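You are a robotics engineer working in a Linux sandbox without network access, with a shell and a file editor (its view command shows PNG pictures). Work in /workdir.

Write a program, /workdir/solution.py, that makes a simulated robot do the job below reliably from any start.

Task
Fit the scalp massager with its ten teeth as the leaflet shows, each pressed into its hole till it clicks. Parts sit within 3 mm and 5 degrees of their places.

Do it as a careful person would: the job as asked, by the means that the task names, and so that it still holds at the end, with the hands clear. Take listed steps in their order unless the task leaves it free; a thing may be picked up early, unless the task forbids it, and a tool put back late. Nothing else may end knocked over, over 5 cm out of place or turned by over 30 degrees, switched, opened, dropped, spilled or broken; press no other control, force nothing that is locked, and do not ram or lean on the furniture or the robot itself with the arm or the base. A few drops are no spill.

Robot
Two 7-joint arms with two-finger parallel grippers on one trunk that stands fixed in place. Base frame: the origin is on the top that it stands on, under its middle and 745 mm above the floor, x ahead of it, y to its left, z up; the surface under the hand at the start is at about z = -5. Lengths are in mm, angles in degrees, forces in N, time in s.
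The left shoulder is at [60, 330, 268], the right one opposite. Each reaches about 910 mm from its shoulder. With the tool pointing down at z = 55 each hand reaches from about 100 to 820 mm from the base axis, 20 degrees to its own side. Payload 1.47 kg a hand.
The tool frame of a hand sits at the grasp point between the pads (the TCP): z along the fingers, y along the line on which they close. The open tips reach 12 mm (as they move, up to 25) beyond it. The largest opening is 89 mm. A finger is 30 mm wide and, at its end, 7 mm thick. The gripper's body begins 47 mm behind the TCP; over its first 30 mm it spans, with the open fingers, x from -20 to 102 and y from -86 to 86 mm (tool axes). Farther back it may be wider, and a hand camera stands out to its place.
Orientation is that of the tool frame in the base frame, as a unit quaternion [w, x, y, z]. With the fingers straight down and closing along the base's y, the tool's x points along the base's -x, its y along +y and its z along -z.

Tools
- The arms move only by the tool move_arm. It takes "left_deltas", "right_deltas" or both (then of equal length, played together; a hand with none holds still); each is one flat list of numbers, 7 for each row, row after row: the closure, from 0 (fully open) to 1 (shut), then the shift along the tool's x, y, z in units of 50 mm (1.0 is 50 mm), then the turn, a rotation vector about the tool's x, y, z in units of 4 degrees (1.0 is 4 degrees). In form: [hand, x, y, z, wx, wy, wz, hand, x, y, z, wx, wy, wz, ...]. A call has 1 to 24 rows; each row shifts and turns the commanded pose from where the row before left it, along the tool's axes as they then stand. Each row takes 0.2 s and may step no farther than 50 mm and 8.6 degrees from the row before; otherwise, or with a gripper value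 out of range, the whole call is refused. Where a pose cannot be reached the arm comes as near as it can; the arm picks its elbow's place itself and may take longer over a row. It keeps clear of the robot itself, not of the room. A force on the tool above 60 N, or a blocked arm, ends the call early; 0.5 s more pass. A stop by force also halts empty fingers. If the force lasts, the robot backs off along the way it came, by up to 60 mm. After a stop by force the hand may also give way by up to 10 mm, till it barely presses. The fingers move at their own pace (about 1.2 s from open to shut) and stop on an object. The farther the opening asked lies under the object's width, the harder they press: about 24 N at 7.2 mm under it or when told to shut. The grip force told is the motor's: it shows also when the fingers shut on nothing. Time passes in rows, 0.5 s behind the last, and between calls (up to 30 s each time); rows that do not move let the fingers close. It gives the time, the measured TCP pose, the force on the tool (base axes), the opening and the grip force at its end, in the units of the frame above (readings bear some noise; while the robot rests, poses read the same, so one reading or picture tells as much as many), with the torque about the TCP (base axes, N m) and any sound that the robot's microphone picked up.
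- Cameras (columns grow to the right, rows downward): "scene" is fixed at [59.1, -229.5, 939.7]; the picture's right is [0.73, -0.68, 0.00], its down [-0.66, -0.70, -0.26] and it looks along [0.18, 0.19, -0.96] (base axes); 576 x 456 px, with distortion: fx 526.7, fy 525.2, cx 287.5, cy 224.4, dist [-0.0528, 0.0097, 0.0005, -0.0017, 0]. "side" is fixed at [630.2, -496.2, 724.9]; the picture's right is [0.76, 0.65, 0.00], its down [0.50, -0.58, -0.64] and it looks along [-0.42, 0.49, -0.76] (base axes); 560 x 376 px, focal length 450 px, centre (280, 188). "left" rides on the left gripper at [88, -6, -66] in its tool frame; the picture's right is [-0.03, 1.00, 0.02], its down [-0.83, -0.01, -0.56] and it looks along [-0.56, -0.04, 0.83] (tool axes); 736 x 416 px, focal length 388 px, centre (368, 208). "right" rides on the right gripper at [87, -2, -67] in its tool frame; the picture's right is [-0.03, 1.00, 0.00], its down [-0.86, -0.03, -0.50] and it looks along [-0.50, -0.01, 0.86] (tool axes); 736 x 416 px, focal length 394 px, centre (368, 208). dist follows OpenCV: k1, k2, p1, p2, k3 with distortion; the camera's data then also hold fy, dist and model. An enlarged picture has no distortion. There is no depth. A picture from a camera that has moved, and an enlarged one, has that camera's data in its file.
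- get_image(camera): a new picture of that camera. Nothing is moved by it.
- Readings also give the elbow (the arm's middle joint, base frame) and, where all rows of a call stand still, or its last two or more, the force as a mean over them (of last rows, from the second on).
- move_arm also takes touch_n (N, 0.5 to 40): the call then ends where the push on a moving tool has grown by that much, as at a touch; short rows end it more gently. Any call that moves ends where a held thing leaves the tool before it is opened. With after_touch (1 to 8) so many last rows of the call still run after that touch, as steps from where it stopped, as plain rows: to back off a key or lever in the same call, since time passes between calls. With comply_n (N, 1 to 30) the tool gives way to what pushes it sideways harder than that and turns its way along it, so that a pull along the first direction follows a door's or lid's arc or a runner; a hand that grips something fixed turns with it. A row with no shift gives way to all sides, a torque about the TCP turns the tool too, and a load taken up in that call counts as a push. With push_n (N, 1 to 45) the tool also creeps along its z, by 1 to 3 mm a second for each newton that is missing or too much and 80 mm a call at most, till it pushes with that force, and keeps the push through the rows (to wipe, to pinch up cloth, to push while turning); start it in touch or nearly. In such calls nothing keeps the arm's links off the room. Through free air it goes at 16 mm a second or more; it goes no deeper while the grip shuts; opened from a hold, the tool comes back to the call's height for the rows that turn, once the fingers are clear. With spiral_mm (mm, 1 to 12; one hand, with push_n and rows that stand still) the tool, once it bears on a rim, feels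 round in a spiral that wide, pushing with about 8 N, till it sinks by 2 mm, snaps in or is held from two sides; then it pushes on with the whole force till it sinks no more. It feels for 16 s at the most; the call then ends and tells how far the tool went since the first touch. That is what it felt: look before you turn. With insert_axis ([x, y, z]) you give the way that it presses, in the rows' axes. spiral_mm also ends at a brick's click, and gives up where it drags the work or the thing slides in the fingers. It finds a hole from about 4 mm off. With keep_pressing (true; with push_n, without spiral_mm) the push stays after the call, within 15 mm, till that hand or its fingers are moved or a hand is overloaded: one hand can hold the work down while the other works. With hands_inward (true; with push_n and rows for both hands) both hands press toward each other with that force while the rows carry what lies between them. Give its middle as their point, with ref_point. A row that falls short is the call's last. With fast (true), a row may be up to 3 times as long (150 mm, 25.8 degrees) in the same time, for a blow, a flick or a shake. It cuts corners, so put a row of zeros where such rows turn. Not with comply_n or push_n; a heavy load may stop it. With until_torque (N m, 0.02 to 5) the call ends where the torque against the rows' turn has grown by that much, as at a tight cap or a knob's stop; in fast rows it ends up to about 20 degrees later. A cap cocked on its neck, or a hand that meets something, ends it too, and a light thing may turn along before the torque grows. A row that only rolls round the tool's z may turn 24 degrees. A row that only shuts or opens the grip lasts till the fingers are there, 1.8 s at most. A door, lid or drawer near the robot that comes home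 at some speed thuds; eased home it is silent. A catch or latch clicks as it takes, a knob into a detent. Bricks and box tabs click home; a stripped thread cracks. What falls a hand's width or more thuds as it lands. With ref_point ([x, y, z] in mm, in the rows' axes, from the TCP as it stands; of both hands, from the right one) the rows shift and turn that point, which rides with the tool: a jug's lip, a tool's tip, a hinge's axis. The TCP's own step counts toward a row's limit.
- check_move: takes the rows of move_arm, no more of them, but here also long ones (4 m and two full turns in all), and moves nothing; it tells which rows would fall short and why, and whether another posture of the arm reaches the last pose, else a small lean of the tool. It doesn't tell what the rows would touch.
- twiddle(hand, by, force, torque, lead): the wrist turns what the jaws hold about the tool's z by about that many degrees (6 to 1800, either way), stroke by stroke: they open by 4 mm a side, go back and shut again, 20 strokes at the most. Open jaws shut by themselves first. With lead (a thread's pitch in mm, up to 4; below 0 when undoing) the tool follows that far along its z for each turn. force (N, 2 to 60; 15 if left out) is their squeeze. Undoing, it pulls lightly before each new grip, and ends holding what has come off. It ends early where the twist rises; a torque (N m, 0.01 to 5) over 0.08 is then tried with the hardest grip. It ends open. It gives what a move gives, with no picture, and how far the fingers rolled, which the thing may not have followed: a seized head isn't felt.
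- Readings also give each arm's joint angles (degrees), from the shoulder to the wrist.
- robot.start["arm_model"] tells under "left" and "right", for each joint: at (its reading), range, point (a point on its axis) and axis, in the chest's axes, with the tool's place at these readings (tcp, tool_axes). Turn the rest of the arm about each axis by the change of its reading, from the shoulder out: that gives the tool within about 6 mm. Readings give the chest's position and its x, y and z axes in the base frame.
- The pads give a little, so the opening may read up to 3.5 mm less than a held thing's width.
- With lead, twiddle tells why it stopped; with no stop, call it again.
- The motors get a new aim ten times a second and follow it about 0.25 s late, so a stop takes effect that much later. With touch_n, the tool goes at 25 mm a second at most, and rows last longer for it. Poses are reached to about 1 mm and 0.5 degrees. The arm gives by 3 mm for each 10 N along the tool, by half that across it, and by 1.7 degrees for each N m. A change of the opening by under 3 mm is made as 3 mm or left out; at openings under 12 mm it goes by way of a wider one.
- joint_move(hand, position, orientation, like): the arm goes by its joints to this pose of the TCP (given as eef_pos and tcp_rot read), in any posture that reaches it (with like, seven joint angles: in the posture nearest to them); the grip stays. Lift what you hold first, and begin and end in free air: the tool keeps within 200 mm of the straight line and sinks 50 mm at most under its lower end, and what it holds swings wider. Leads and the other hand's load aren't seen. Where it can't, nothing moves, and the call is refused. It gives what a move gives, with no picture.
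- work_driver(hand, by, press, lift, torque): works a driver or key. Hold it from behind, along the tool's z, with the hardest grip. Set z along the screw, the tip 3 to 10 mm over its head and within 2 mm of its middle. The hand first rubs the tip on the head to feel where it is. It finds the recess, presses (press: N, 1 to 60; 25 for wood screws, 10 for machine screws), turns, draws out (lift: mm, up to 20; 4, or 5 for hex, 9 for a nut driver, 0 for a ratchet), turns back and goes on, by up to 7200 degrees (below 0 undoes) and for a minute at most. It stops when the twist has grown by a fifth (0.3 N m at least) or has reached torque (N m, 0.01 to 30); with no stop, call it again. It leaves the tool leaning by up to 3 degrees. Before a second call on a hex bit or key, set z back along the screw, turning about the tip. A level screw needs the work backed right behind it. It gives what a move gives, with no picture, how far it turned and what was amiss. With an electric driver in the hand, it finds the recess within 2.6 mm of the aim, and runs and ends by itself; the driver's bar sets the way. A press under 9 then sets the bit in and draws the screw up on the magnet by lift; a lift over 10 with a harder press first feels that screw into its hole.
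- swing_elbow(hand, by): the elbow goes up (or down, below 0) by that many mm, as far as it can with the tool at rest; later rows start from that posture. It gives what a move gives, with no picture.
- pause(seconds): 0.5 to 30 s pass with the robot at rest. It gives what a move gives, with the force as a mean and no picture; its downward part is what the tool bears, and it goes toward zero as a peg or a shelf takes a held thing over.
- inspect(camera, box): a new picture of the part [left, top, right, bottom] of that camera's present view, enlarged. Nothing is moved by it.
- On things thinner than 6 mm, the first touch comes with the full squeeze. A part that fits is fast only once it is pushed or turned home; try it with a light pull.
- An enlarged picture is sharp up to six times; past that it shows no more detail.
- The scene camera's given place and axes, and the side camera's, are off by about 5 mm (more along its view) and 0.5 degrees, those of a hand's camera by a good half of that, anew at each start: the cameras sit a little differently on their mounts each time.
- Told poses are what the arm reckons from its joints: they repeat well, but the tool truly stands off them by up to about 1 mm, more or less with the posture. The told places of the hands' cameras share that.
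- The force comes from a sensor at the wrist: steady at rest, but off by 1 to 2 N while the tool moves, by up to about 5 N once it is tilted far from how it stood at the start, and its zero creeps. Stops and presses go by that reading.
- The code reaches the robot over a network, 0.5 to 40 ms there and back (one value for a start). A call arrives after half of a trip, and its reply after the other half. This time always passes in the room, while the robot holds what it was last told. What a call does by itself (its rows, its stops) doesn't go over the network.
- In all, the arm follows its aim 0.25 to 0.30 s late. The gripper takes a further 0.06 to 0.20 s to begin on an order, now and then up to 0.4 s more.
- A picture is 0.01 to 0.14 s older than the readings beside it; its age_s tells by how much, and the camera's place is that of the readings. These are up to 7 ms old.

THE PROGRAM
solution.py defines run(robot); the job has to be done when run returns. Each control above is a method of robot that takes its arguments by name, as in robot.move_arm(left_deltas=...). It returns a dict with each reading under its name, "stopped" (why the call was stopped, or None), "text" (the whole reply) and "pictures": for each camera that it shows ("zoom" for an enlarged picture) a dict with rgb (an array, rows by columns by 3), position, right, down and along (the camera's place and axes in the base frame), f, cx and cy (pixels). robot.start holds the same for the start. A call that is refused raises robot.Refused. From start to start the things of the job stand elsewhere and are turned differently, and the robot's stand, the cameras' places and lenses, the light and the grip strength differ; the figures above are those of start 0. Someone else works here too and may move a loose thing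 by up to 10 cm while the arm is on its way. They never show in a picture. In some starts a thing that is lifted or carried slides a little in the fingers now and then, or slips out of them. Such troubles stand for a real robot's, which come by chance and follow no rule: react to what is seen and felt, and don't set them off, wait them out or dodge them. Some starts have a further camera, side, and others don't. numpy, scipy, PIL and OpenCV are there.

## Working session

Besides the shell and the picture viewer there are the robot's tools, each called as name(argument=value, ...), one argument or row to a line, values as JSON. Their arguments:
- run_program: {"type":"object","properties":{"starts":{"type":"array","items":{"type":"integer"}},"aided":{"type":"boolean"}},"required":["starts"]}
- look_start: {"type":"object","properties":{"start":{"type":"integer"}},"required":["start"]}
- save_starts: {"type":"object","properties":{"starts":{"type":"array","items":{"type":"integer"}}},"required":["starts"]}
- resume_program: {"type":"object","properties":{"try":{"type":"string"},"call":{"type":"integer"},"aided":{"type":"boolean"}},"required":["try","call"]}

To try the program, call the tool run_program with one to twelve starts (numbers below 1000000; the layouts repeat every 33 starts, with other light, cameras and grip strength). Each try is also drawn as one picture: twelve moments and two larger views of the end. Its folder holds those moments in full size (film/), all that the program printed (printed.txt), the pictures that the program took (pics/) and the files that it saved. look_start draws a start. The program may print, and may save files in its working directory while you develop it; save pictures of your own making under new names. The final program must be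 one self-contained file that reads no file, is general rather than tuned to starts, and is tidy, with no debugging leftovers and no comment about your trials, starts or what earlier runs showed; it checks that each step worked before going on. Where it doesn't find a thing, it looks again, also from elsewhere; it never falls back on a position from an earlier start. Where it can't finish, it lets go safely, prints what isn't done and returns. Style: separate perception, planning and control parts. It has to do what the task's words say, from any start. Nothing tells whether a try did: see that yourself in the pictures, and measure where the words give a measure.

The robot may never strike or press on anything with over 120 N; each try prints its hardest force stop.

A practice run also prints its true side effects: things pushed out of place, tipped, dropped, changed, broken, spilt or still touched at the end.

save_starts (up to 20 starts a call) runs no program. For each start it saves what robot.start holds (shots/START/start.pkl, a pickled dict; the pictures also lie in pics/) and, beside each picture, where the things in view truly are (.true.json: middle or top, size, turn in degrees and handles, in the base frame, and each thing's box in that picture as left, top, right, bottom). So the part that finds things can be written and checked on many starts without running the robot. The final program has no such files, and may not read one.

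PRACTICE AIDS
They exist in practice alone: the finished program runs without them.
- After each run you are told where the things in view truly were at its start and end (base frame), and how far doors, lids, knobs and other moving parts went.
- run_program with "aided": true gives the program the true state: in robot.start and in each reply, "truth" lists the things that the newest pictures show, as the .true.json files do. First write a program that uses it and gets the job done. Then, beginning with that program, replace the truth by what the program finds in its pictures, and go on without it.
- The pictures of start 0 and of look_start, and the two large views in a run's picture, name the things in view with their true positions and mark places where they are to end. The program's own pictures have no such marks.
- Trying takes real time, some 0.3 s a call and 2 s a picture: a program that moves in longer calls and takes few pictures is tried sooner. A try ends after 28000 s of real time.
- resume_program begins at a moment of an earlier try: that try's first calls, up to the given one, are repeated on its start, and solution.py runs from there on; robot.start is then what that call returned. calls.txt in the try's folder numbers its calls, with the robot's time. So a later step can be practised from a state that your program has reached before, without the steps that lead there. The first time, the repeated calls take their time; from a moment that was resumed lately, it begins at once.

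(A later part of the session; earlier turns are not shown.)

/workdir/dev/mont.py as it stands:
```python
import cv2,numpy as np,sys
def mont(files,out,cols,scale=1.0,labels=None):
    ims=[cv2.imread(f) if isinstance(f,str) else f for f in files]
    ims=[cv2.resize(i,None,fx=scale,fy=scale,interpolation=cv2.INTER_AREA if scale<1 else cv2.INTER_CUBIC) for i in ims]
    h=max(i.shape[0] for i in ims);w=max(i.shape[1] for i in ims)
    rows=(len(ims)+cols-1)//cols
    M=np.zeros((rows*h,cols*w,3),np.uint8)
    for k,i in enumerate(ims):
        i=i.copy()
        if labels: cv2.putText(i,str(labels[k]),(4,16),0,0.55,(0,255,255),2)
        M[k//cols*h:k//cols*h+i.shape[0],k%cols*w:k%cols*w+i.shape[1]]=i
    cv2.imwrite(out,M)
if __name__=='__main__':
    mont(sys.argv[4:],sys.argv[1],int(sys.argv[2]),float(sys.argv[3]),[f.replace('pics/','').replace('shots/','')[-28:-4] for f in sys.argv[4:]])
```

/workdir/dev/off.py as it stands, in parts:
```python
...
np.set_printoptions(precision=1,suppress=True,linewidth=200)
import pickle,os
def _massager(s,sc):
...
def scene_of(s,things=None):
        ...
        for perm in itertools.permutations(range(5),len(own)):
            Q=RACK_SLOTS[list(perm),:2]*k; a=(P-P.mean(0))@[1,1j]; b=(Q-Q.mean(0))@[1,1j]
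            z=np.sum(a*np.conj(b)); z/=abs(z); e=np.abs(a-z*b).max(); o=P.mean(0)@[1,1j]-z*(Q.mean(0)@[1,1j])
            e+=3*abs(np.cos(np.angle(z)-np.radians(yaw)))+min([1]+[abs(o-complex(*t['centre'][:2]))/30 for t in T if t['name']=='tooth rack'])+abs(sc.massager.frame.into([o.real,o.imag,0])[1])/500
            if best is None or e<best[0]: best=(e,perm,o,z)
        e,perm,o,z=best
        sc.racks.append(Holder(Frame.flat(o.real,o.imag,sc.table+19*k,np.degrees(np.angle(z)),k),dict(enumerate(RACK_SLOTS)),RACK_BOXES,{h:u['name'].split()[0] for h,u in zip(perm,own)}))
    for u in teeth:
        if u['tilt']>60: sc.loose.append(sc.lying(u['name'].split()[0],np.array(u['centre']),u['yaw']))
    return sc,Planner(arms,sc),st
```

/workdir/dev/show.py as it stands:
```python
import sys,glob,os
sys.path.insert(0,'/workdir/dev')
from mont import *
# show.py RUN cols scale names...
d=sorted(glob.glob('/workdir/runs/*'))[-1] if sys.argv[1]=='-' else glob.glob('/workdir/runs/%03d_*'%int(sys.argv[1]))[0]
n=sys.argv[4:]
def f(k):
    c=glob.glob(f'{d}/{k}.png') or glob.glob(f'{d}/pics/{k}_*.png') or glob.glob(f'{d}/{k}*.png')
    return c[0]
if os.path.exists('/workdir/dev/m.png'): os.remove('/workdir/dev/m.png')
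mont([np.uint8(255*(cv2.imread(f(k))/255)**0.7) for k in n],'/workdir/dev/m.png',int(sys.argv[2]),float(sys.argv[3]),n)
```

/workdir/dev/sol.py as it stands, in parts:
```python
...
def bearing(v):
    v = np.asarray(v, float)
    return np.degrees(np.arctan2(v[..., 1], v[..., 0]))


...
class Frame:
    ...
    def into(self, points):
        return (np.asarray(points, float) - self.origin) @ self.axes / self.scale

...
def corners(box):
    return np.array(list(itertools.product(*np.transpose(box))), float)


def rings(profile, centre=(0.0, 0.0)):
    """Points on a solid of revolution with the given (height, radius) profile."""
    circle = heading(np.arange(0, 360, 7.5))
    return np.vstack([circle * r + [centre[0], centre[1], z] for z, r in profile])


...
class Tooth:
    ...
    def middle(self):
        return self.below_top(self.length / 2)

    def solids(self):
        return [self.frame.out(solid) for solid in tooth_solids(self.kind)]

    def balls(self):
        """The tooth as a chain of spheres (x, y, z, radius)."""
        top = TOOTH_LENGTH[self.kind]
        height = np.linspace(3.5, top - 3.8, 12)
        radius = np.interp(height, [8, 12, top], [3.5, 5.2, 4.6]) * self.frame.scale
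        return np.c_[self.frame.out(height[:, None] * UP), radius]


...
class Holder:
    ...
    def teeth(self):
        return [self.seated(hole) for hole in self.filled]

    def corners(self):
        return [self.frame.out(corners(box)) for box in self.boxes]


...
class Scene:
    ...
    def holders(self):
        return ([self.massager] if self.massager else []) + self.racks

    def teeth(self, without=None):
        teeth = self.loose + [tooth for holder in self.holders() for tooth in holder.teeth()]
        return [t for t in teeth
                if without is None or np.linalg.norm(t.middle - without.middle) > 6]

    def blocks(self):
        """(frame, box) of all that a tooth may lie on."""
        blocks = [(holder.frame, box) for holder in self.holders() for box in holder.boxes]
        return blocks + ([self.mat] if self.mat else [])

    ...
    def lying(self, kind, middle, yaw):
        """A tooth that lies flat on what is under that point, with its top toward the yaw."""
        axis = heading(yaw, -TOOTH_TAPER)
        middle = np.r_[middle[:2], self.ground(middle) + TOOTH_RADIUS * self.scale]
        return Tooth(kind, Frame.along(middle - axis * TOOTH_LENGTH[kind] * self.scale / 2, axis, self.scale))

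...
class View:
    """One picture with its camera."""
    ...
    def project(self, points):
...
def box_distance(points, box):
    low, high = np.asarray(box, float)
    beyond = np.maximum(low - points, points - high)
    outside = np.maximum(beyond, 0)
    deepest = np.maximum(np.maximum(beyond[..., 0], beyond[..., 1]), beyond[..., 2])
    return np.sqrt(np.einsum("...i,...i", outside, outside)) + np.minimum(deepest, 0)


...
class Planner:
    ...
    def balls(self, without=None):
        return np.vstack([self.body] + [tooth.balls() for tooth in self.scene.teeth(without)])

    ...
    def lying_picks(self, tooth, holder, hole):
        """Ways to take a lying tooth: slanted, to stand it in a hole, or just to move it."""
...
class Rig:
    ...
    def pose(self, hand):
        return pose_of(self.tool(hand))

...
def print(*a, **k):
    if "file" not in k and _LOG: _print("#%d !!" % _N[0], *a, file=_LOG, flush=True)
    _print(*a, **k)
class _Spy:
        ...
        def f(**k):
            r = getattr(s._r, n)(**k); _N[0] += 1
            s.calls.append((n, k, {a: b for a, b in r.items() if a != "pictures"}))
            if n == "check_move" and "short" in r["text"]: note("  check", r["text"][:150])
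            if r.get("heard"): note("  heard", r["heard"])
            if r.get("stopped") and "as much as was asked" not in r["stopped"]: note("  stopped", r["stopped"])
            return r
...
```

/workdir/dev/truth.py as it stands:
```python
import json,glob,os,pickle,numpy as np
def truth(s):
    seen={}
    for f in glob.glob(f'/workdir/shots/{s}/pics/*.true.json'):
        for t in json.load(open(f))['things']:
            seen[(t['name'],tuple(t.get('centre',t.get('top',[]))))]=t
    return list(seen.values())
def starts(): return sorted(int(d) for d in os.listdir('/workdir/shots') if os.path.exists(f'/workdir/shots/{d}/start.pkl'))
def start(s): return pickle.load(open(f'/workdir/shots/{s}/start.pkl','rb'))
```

View /workdir/dev/m.png

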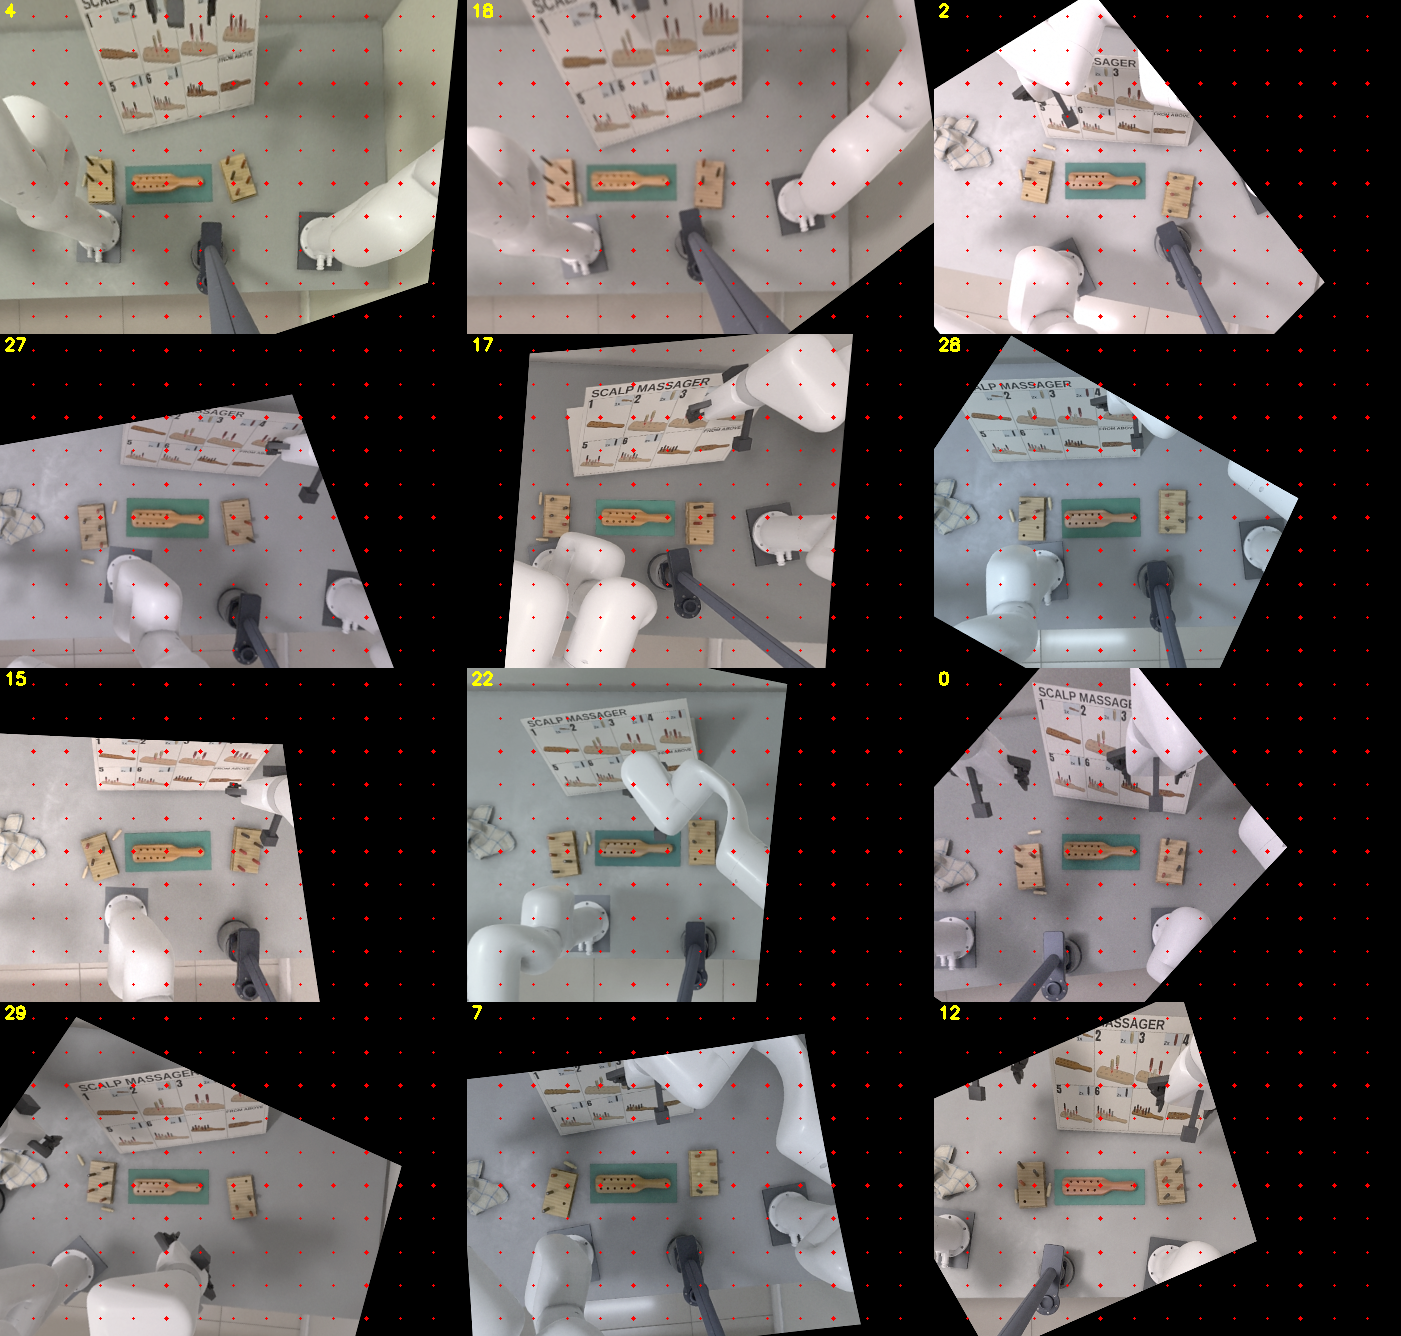

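```bash
cd /workdir/dev && cat > t5.py <<'E'
from off import *
for s in map(int,sys.argv[1:]):
    sc,P,st=scene_of(s)
    for i,t0 in enumerate(list(sc.loose)):
      out=[]
      for flip in (0,180):
        tooth=sc.loose[i]=sc.lying('short',t0.middle,bearing(t0.frame.axis)+flip)
        t=time.time(); picks=sorted(P.lying_picks(tooth,sc.massager,('far',3)),key=lambda p:p.cost)
        out.append('%d picks '%len(picks)+(' '.join(map(str,(picks[0].hand,'%.1f'%picks[0].cost,picks[0].upright,int(picks[0].opening),'tilt %.0f'%np.linalg.norm(picks[0].pose[4:])))) if picks else 'NONE'))
      gap=min((box_distance(f.into(t0.balls()[:,:3]),b)*f.scale-t0.balls()[:,3]).min() for f,b in sc.blocks())
      print(s,t0.middle[:2],'r %.0f'%np.linalg.norm(t0.middle[:2]-[60,330]),'gap %.0f'%gap,out)
E
(python3 t5.py $(seq 0 16) > a.txt &  python3 t5.py $(seq 17 32) > b.txt; wait); cat a.txt b.txt
```

```text
0 [192.  67.] r 294 gap -6 ['36 picks right 5.0 False 24 tilt 0', '8 picks right 5.4 False 24 tilt 20']
0 [373.  80.] r 401 gap 14 ['176 picks left 4.5 False 24 tilt 0', '196 picks left 2.3 True 24 tilt 60']
1 [228. 201.] r 212 gap 4 ['0 picks NONE', '0 picks NONE']
1 [204. 158.] r 224 gap 6 ['52 picks left 5.5 False 24 tilt 20', '90 picks left 5.2 False 24 tilt 20']
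2 [370. 325.] r 310 gap -7 ['0 picks NONE', '18 picks left 1.8 True 24 tilt 60']
2 [412. 211.] r 372 gap 33 ['75 picks left 3.1 True 17 tilt 60', '88 picks left 3.4 True 17 tilt 50']
3 [192. 135.] r 235 gap -5 ['8 picks right 5.4 False 24 tilt 0', '0 picks NONE']
3 [184. 101.] r 260 gap 4 ['0 picks NONE', '0 picks NONE']
4 [211. 378.] r 158 gap 1 ['0 picks NONE', '0 picks NONE']
4 [278. 348.] r 219 gap 2 ['0 picks NONE', '0 picks NONE']
5 [195. 147.] r 227 gap 2 ['0 picks NONE', '0 picks NONE']
5 [297. 169.] r 287 gap 7 ['4 picks right 7.8 False 51 tilt 0', '14 picks left 2.9 True 17 tilt 60']
6 [185.  61.] r 297 gap 4 ['8 picks right 6.3 False 51 tilt 0', '8 picks right 6.3 False 51 tilt 0']
6 [380.  68.] r 414 gap 54 ['34 picks left 4.9 False 24 tilt 0', '62 picks left 4.5 False 24 tilt 0']
7 [325. 286.] r 269 gap 11 ['11 picks left 2.8 True 24 tilt 60', '5 picks left 7.0 False 53 tilt 0']
8 [433. 260.] r 380 gap 15 ['80 picks left 5.7 False 53 tilt 0', '68 picks left 5.7 False 53 tilt 0']
9 [278.  52.] r 353 gap -7 ['32 picks left 3.1 True 24 tilt 55', '4 picks left 7.3 False 24 tilt 45']
9 [281. 165.] r 276 gap 3 ['19 picks right 5.2 False 24 tilt 0', '71 picks left 2.0 True 24 tilt 60']
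10 [ -1. 205.] r 139 gap 80 ['31 picks left 3.8 True 24 tilt 55', '31 picks right 2.2 True 24 tilt 55']
10 [ 90. 209.] r 125 gap 1 ['0 picks NONE', '0 picks NONE']
11 [178.  36.] r 317 gap 27 ['148 picks right 4.6 False 24 tilt 0', '144 picks right 4.6 False 24 tilt 0']
11 [216. 122.] r 260 gap 12 ['31 picks left 3.7 True 17 tilt 55', '30 picks left 4.2 True 17 tilt 55']
12 [205. 148.] r 233 gap -9 ['0 picks NONE', '8 picks right 6.0 False 24 tilt 10']
12 [237.  55.] r 327 gap -8 ['22 picks left 3.4 True 24 tilt 50', '0 picks NONE']
13 [235. 296.] r 178 gap 21 ['79 picks left 5.6 False 24 tilt 20', '79 picks left 5.4 False 24 tilt 30']
13 [346. 318.] r 286 gap 9 ['2 picks right 7.4 False 49 tilt 0', '2 picks right 7.4 False 49 tilt 0']
14 [382. 217.] r 341 gap -4 ['28 picks left 4.9 False 24 tilt 10', '24 picks left 5.2 False 24 tilt 10']
14 [405. 327.] r 345 gap 4 ['0 picks NONE', '0 picks NONE']
15 [299. 364.] r 241 gap 16 ['9 picks right 7.5 False 24 tilt 45', '26 picks right 3.7 True 24 tilt 55']
15 [185. 454.] r 176 gap 1 ['9 picks left 3.5 True 24 tilt 55', '0 picks NONE']
16 [166. 337.] r 106 gap 19 ['0 picks NONE', '0 picks NONE']
17 [275. 331.] r 215 gap -7 ['32 picks left 2.2 True 24 tilt 60', '2 picks left 7.1 False 24 tilt 45']
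17 [154. 347.] r 96 gap -5 ['0 picks NONE', '0 picks NONE']
18 [241. 413.] r 199 gap 1 ['16 picks left 6.3 False 24 tilt 10', '44 picks left 2.2 True 24 tilt 60']
18 [192. 303.] r 135 gap 2 ['0 picks NONE', '0 picks NONE']
19 [209. 263.] r 163 gap 5 ['22 picks right 2.7 True 24 tilt 60', '10 picks right 7.2 False 48 tilt 0']
19 [201. 334.] r 141 gap 12 ['12 picks left 5.5 True 17 tilt 50', '15 picks left 4.8 True 17 tilt 55']
20 [179.  45.] r 309 gap 18 ['52 picks right 4.1 True 24 tilt 55', '24 picks right 4.6 True 24 tilt 50']
21 [340. 265.] r 287 gap 23 ['137 picks left 4.9 False 24 tilt 0', '117 picks left 5.0 False 24 tilt 0']
21 [219. 270.] r 170 gap 7 ['1 picks right 7.7 False 50 tilt 0', '1 picks right 7.7 False 50 tilt 0']
22 [281. 337.] r 221 gap 3 ['24 picks right 6.3 False 24 tilt 10', '62 picks left 2.5 True 24 tilt 50']
22 [310. 327.] r 250 gap -2 ['80 picks left 3.0 True 24 tilt 50', '91 picks left 5.4 False 24 tilt 20']
23 [119. 233.] r 114 gap 16 ['0 picks NONE', '0 picks NONE']
24 [238.   2.] r 373 gap 21 ['160 picks right 2.2 True 24 tilt 50', '112 picks left 5.0 False 24 tilt 20']
25 [180. 269.] r 135 gap 3 ['0 picks NONE', '0 picks NONE']
25 [213. 139.] r 245 gap 19 ['76 picks right 5.0 False 24 tilt 0', '66 picks right 5.0 False 24 tilt 0']
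26 [337. 305.] r 278 gap 15 ['13 picks left 6.8 False 24 tilt 30', '22 picks left 1.9 True 24 tilt 60']
27 [258. 392.] r 207 gap 19 ['31 picks left 5.2 False 24 tilt 30', '19 picks left 5.4 False 24 tilt 30']
27 [ 89. 454.] r 127 gap 27 ['6 picks left 6.1 False 24 tilt 30', '6 picks left 5.9 False 24 tilt 30']
28 [255. 288.] r 199 gap 5 ['6 picks right 7.7 False 51 tilt 0', '6 picks right 7.7 False 51 tilt 0']
28 [232. 405.] r 188 gap 3 ['38 picks left 2.1 True 24 tilt 60', '10 picks left 7.1 False 24 tilt 45']
29 [ 257. -263.] r 625 gap -1 ['28 picks left 5.6 False 24 tilt 0', '12 picks left 6.0 False 24 tilt 0']
29 [297. -98.] r 489 gap 15 ['138 picks right 5.0 False 24 tilt 0', '190 picks right 2.8 True 24 tilt 55']
30 [283. 416.] r 239 gap -1 ['28 picks left 2.0 True 24 tilt 60', '2 picks left 7.7 False 24 tilt 45']
30 [333. 307.] r 274 gap 5 ['0 picks NONE', '0 picks NONE']
31 [187.  97.] r 265 gap -1 ['14 picks right 6.6 False 47 tilt 0', '20 picks left 6.6 False 17 tilt 20']
32 [150.  78.] r 268 gap 9 ['9 picks right 6.4 False 53 tilt 0', '9 picks right 6.4 False 53 tilt 0']
```

```bash
cd /workdir/dev && python3 - <<'E'
s=open('off.py').read()
s=s.replace('''        if u['tilt']>60: sc.loose.append(sc.lying(u['name'].split()[0],np.array(u['centre']),u['yaw']))
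''','''        if u['tilt']>60:
            def err(t):
                e=0
                for f in glob.glob(f'/workdir/shots/{s}/pics/*.true.json'):
                    v=View(st['pictures'][f.split('_')[-1].split('.')[0]])
                    for w in json.load(open(f))['things']:
                        if w.get('centre')==u['centre']:
                            px=v.project(np.vstack(t.solids())); b=np.array(w['box'])
                            e+=np.abs(px.max(0)-px.min(0)-(b[2:]-b[:2])).sum()
                return e
            sc.loose.append(min((sc.lying(u['name'].split()[0],np.array(u['centre']),u['yaw']+d) for d in (0,90)),key=err))
''').replace("import pickle,os","import pickle,os,glob,json")
s+='''
def draw(sc,P,c,half=110,px=1.0,title=''):
    n=int(2*half*px); im=np.full((n,n,3),235,np.uint8)
    def poly(p,col): 
        q=((np.asarray(p)[:,:2]-c[:2])[:,::-1]*-px+n/2); cv2.fillConvexPoly(im,cv2.convexHull(np.int32(q*16)),col,cv2.LINE_AA,4)
    for f,b in P.plates: poly(f.out(corners(b)),(90,90,90)); poly(f.out(rings([(0,63)])),(200,200,200));poly(f.out(rings([(0,50)])),(255,255,255))
    poly(sc.mat[0].out(corners(sc.mat[1])),(90,150,60))
    for h in sc.holders():
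        for k,col in zip(h.corners()[::-1],((70,130,170),(100,170,210))): poly(k,col)
    if sc.leaflet: poly(sc.leaflet.out([(-210,0,0),(210,0,0),(-210,300,0),(210,300,0)]),(255,200,200))
    for t in sc.teeth():
        for so in t.solids(): poly(so,dict(short=(255,0,0),medium=(0,0,200),long=(0,0,0))[t.kind])
    return im
'''
open('off.py','w').write(s)
E
cat > t6.py <<'E'
from off import *
from mont import mont
ims=[];names=[]
for s in sorted(starts(),key=lambda s:(s%33,s)):
    sc,P,st=scene_of(s)
    gaps=[min((box_distance(f.into(t0.balls()[:,:3]),b)*f.scale-t0.balls()[:,3]).min() for f,b in sc.blocks()) for t0 in sc.loose]
    ims.append(draw(sc,P,sc.racks[0].frame.origin,120,0.7)); names.append('%d:'%s+','.join('%.0f'%g for g in gaps))
mont(ims,'m.png',9,1.0,names)
E
python3 t6.py
```

```text
Traceback (most recent call last):
  File "/workdir/dev/t6.py", line 5, in <module>
    sc,P,st=scene_of(s)
            ~~~~~~~~^^^
  File "/workdir/dev/off.py", line 57, in scene_of
    sc.loose.append(min((sc.lying(u['name'].split()[0],np.array(u['centre']),u['yaw']+d) for d in (0,90)),key=err))
                    ~~~^^^^^^^^^^^^^^^^^^^^^^^^^^^^^^^^^^^^^^^^^^^^^^^^^^^^^^^^^^^^^^^^^^^^^^^^^^^^^^^^^^^^^^^^^^^
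  File "/workdir/dev/off.py", line 54, in err
    px=v.project(np.vstack(t.solids())); b=np.array(w['box'])
                                                    ~^^^^^^^
KeyError: 'box'
```

View /workdir/dev/m.png

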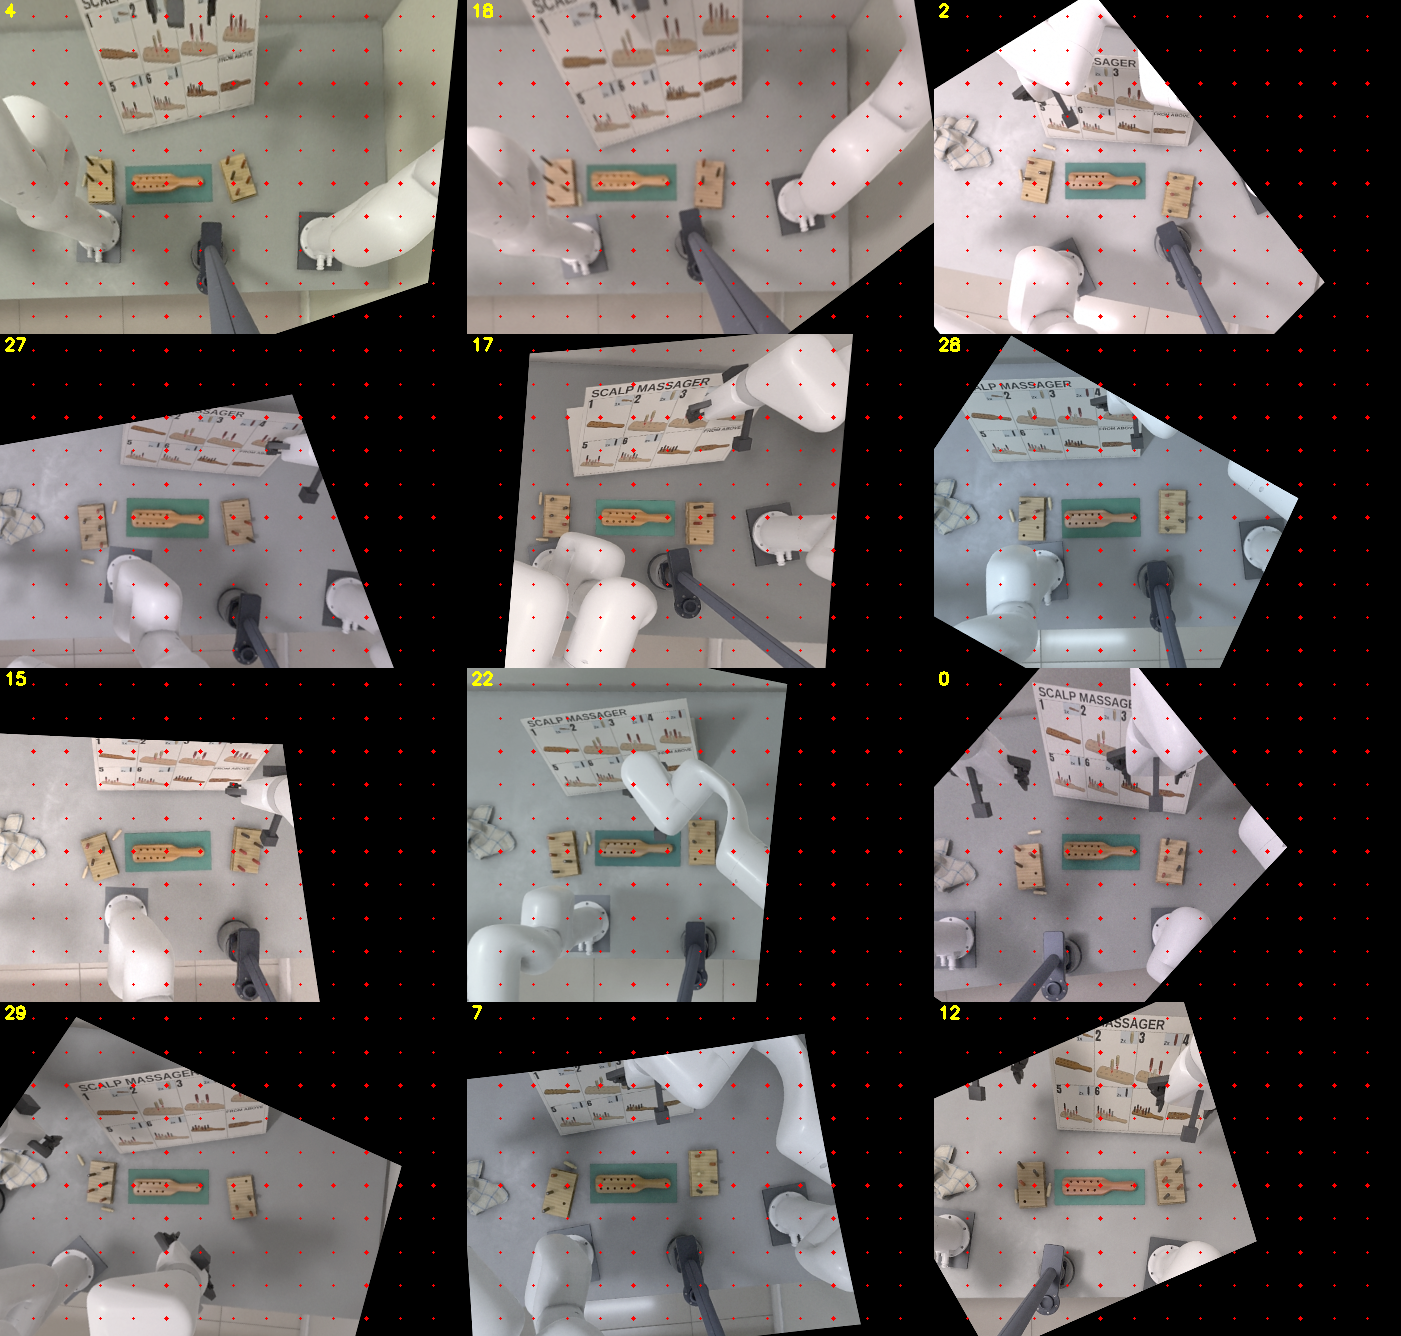

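```bash
cd /workdir/dev && sed -i "s/if w.get('centre')==u\['centre'\]:/if w.get('centre')==u['centre'] and 'box' in w:/" off.py && rm m.png && python3 t6.py
```

```text
(no output)
```

View /workdir/dev/m.png

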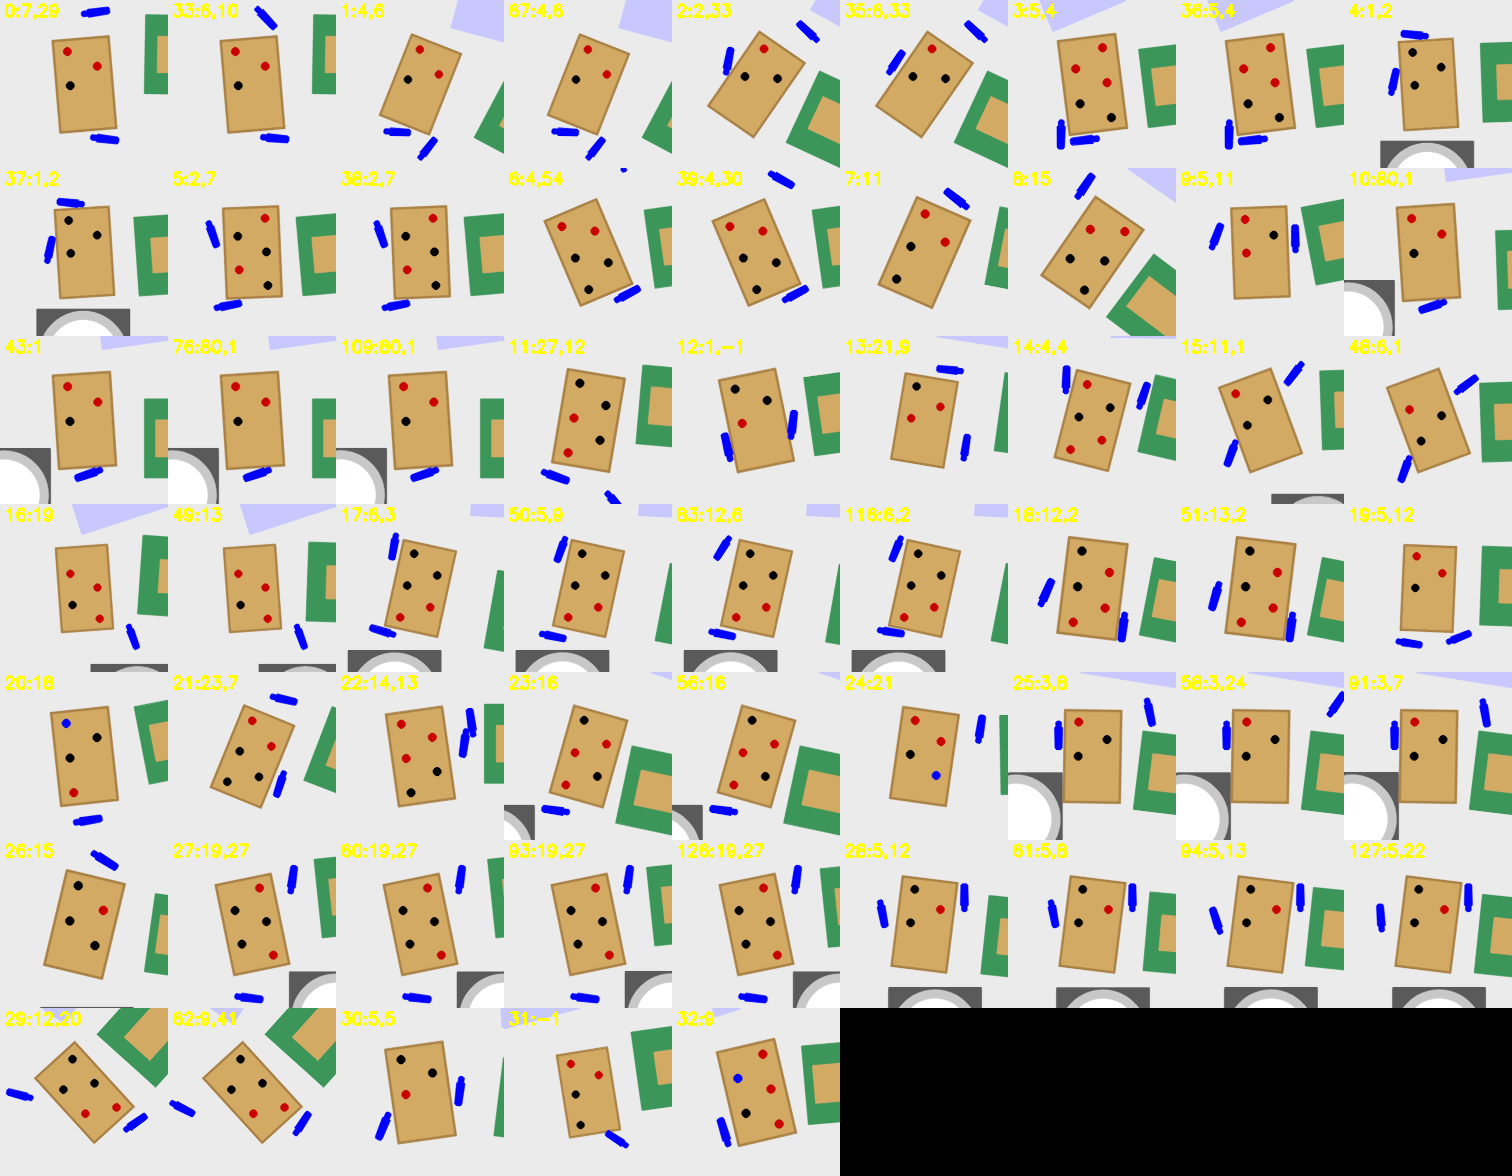

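```bash
cd /workdir/dev && ls ../runs/010_start0 | tr '\n' ' '; python3 show.py 10 2 1.0 v047 v073 v146 v059
```

```text
calls.pkl calls.txt film film.png log.txt pics printed.txt solution.py v000_left.png v000_right.png v000_scene.png v000_side.png v005_right.png v008_right.png v011_right.png v012_scene.png v013_side.png v016_left.png v017_left.png v020_right.png v021_right.png v024_left.png v025_left.png v026_left.png v032_right.png v044_right.png v045_right.png v047_right.png v048_right.png v059_right.png v073_right.png v088_right.png v094_left.png v106_left.png v107_left.png v109_left.png v110_left.png v121_left.png v136_right.png v143_right.png v144_right.png v146_right.png v147_right.png v155_right.png v156_right.png v167_right.png v179_right.png v187_right.png v188_right.png v190_right.png v191_right.png v202_right.png 
```

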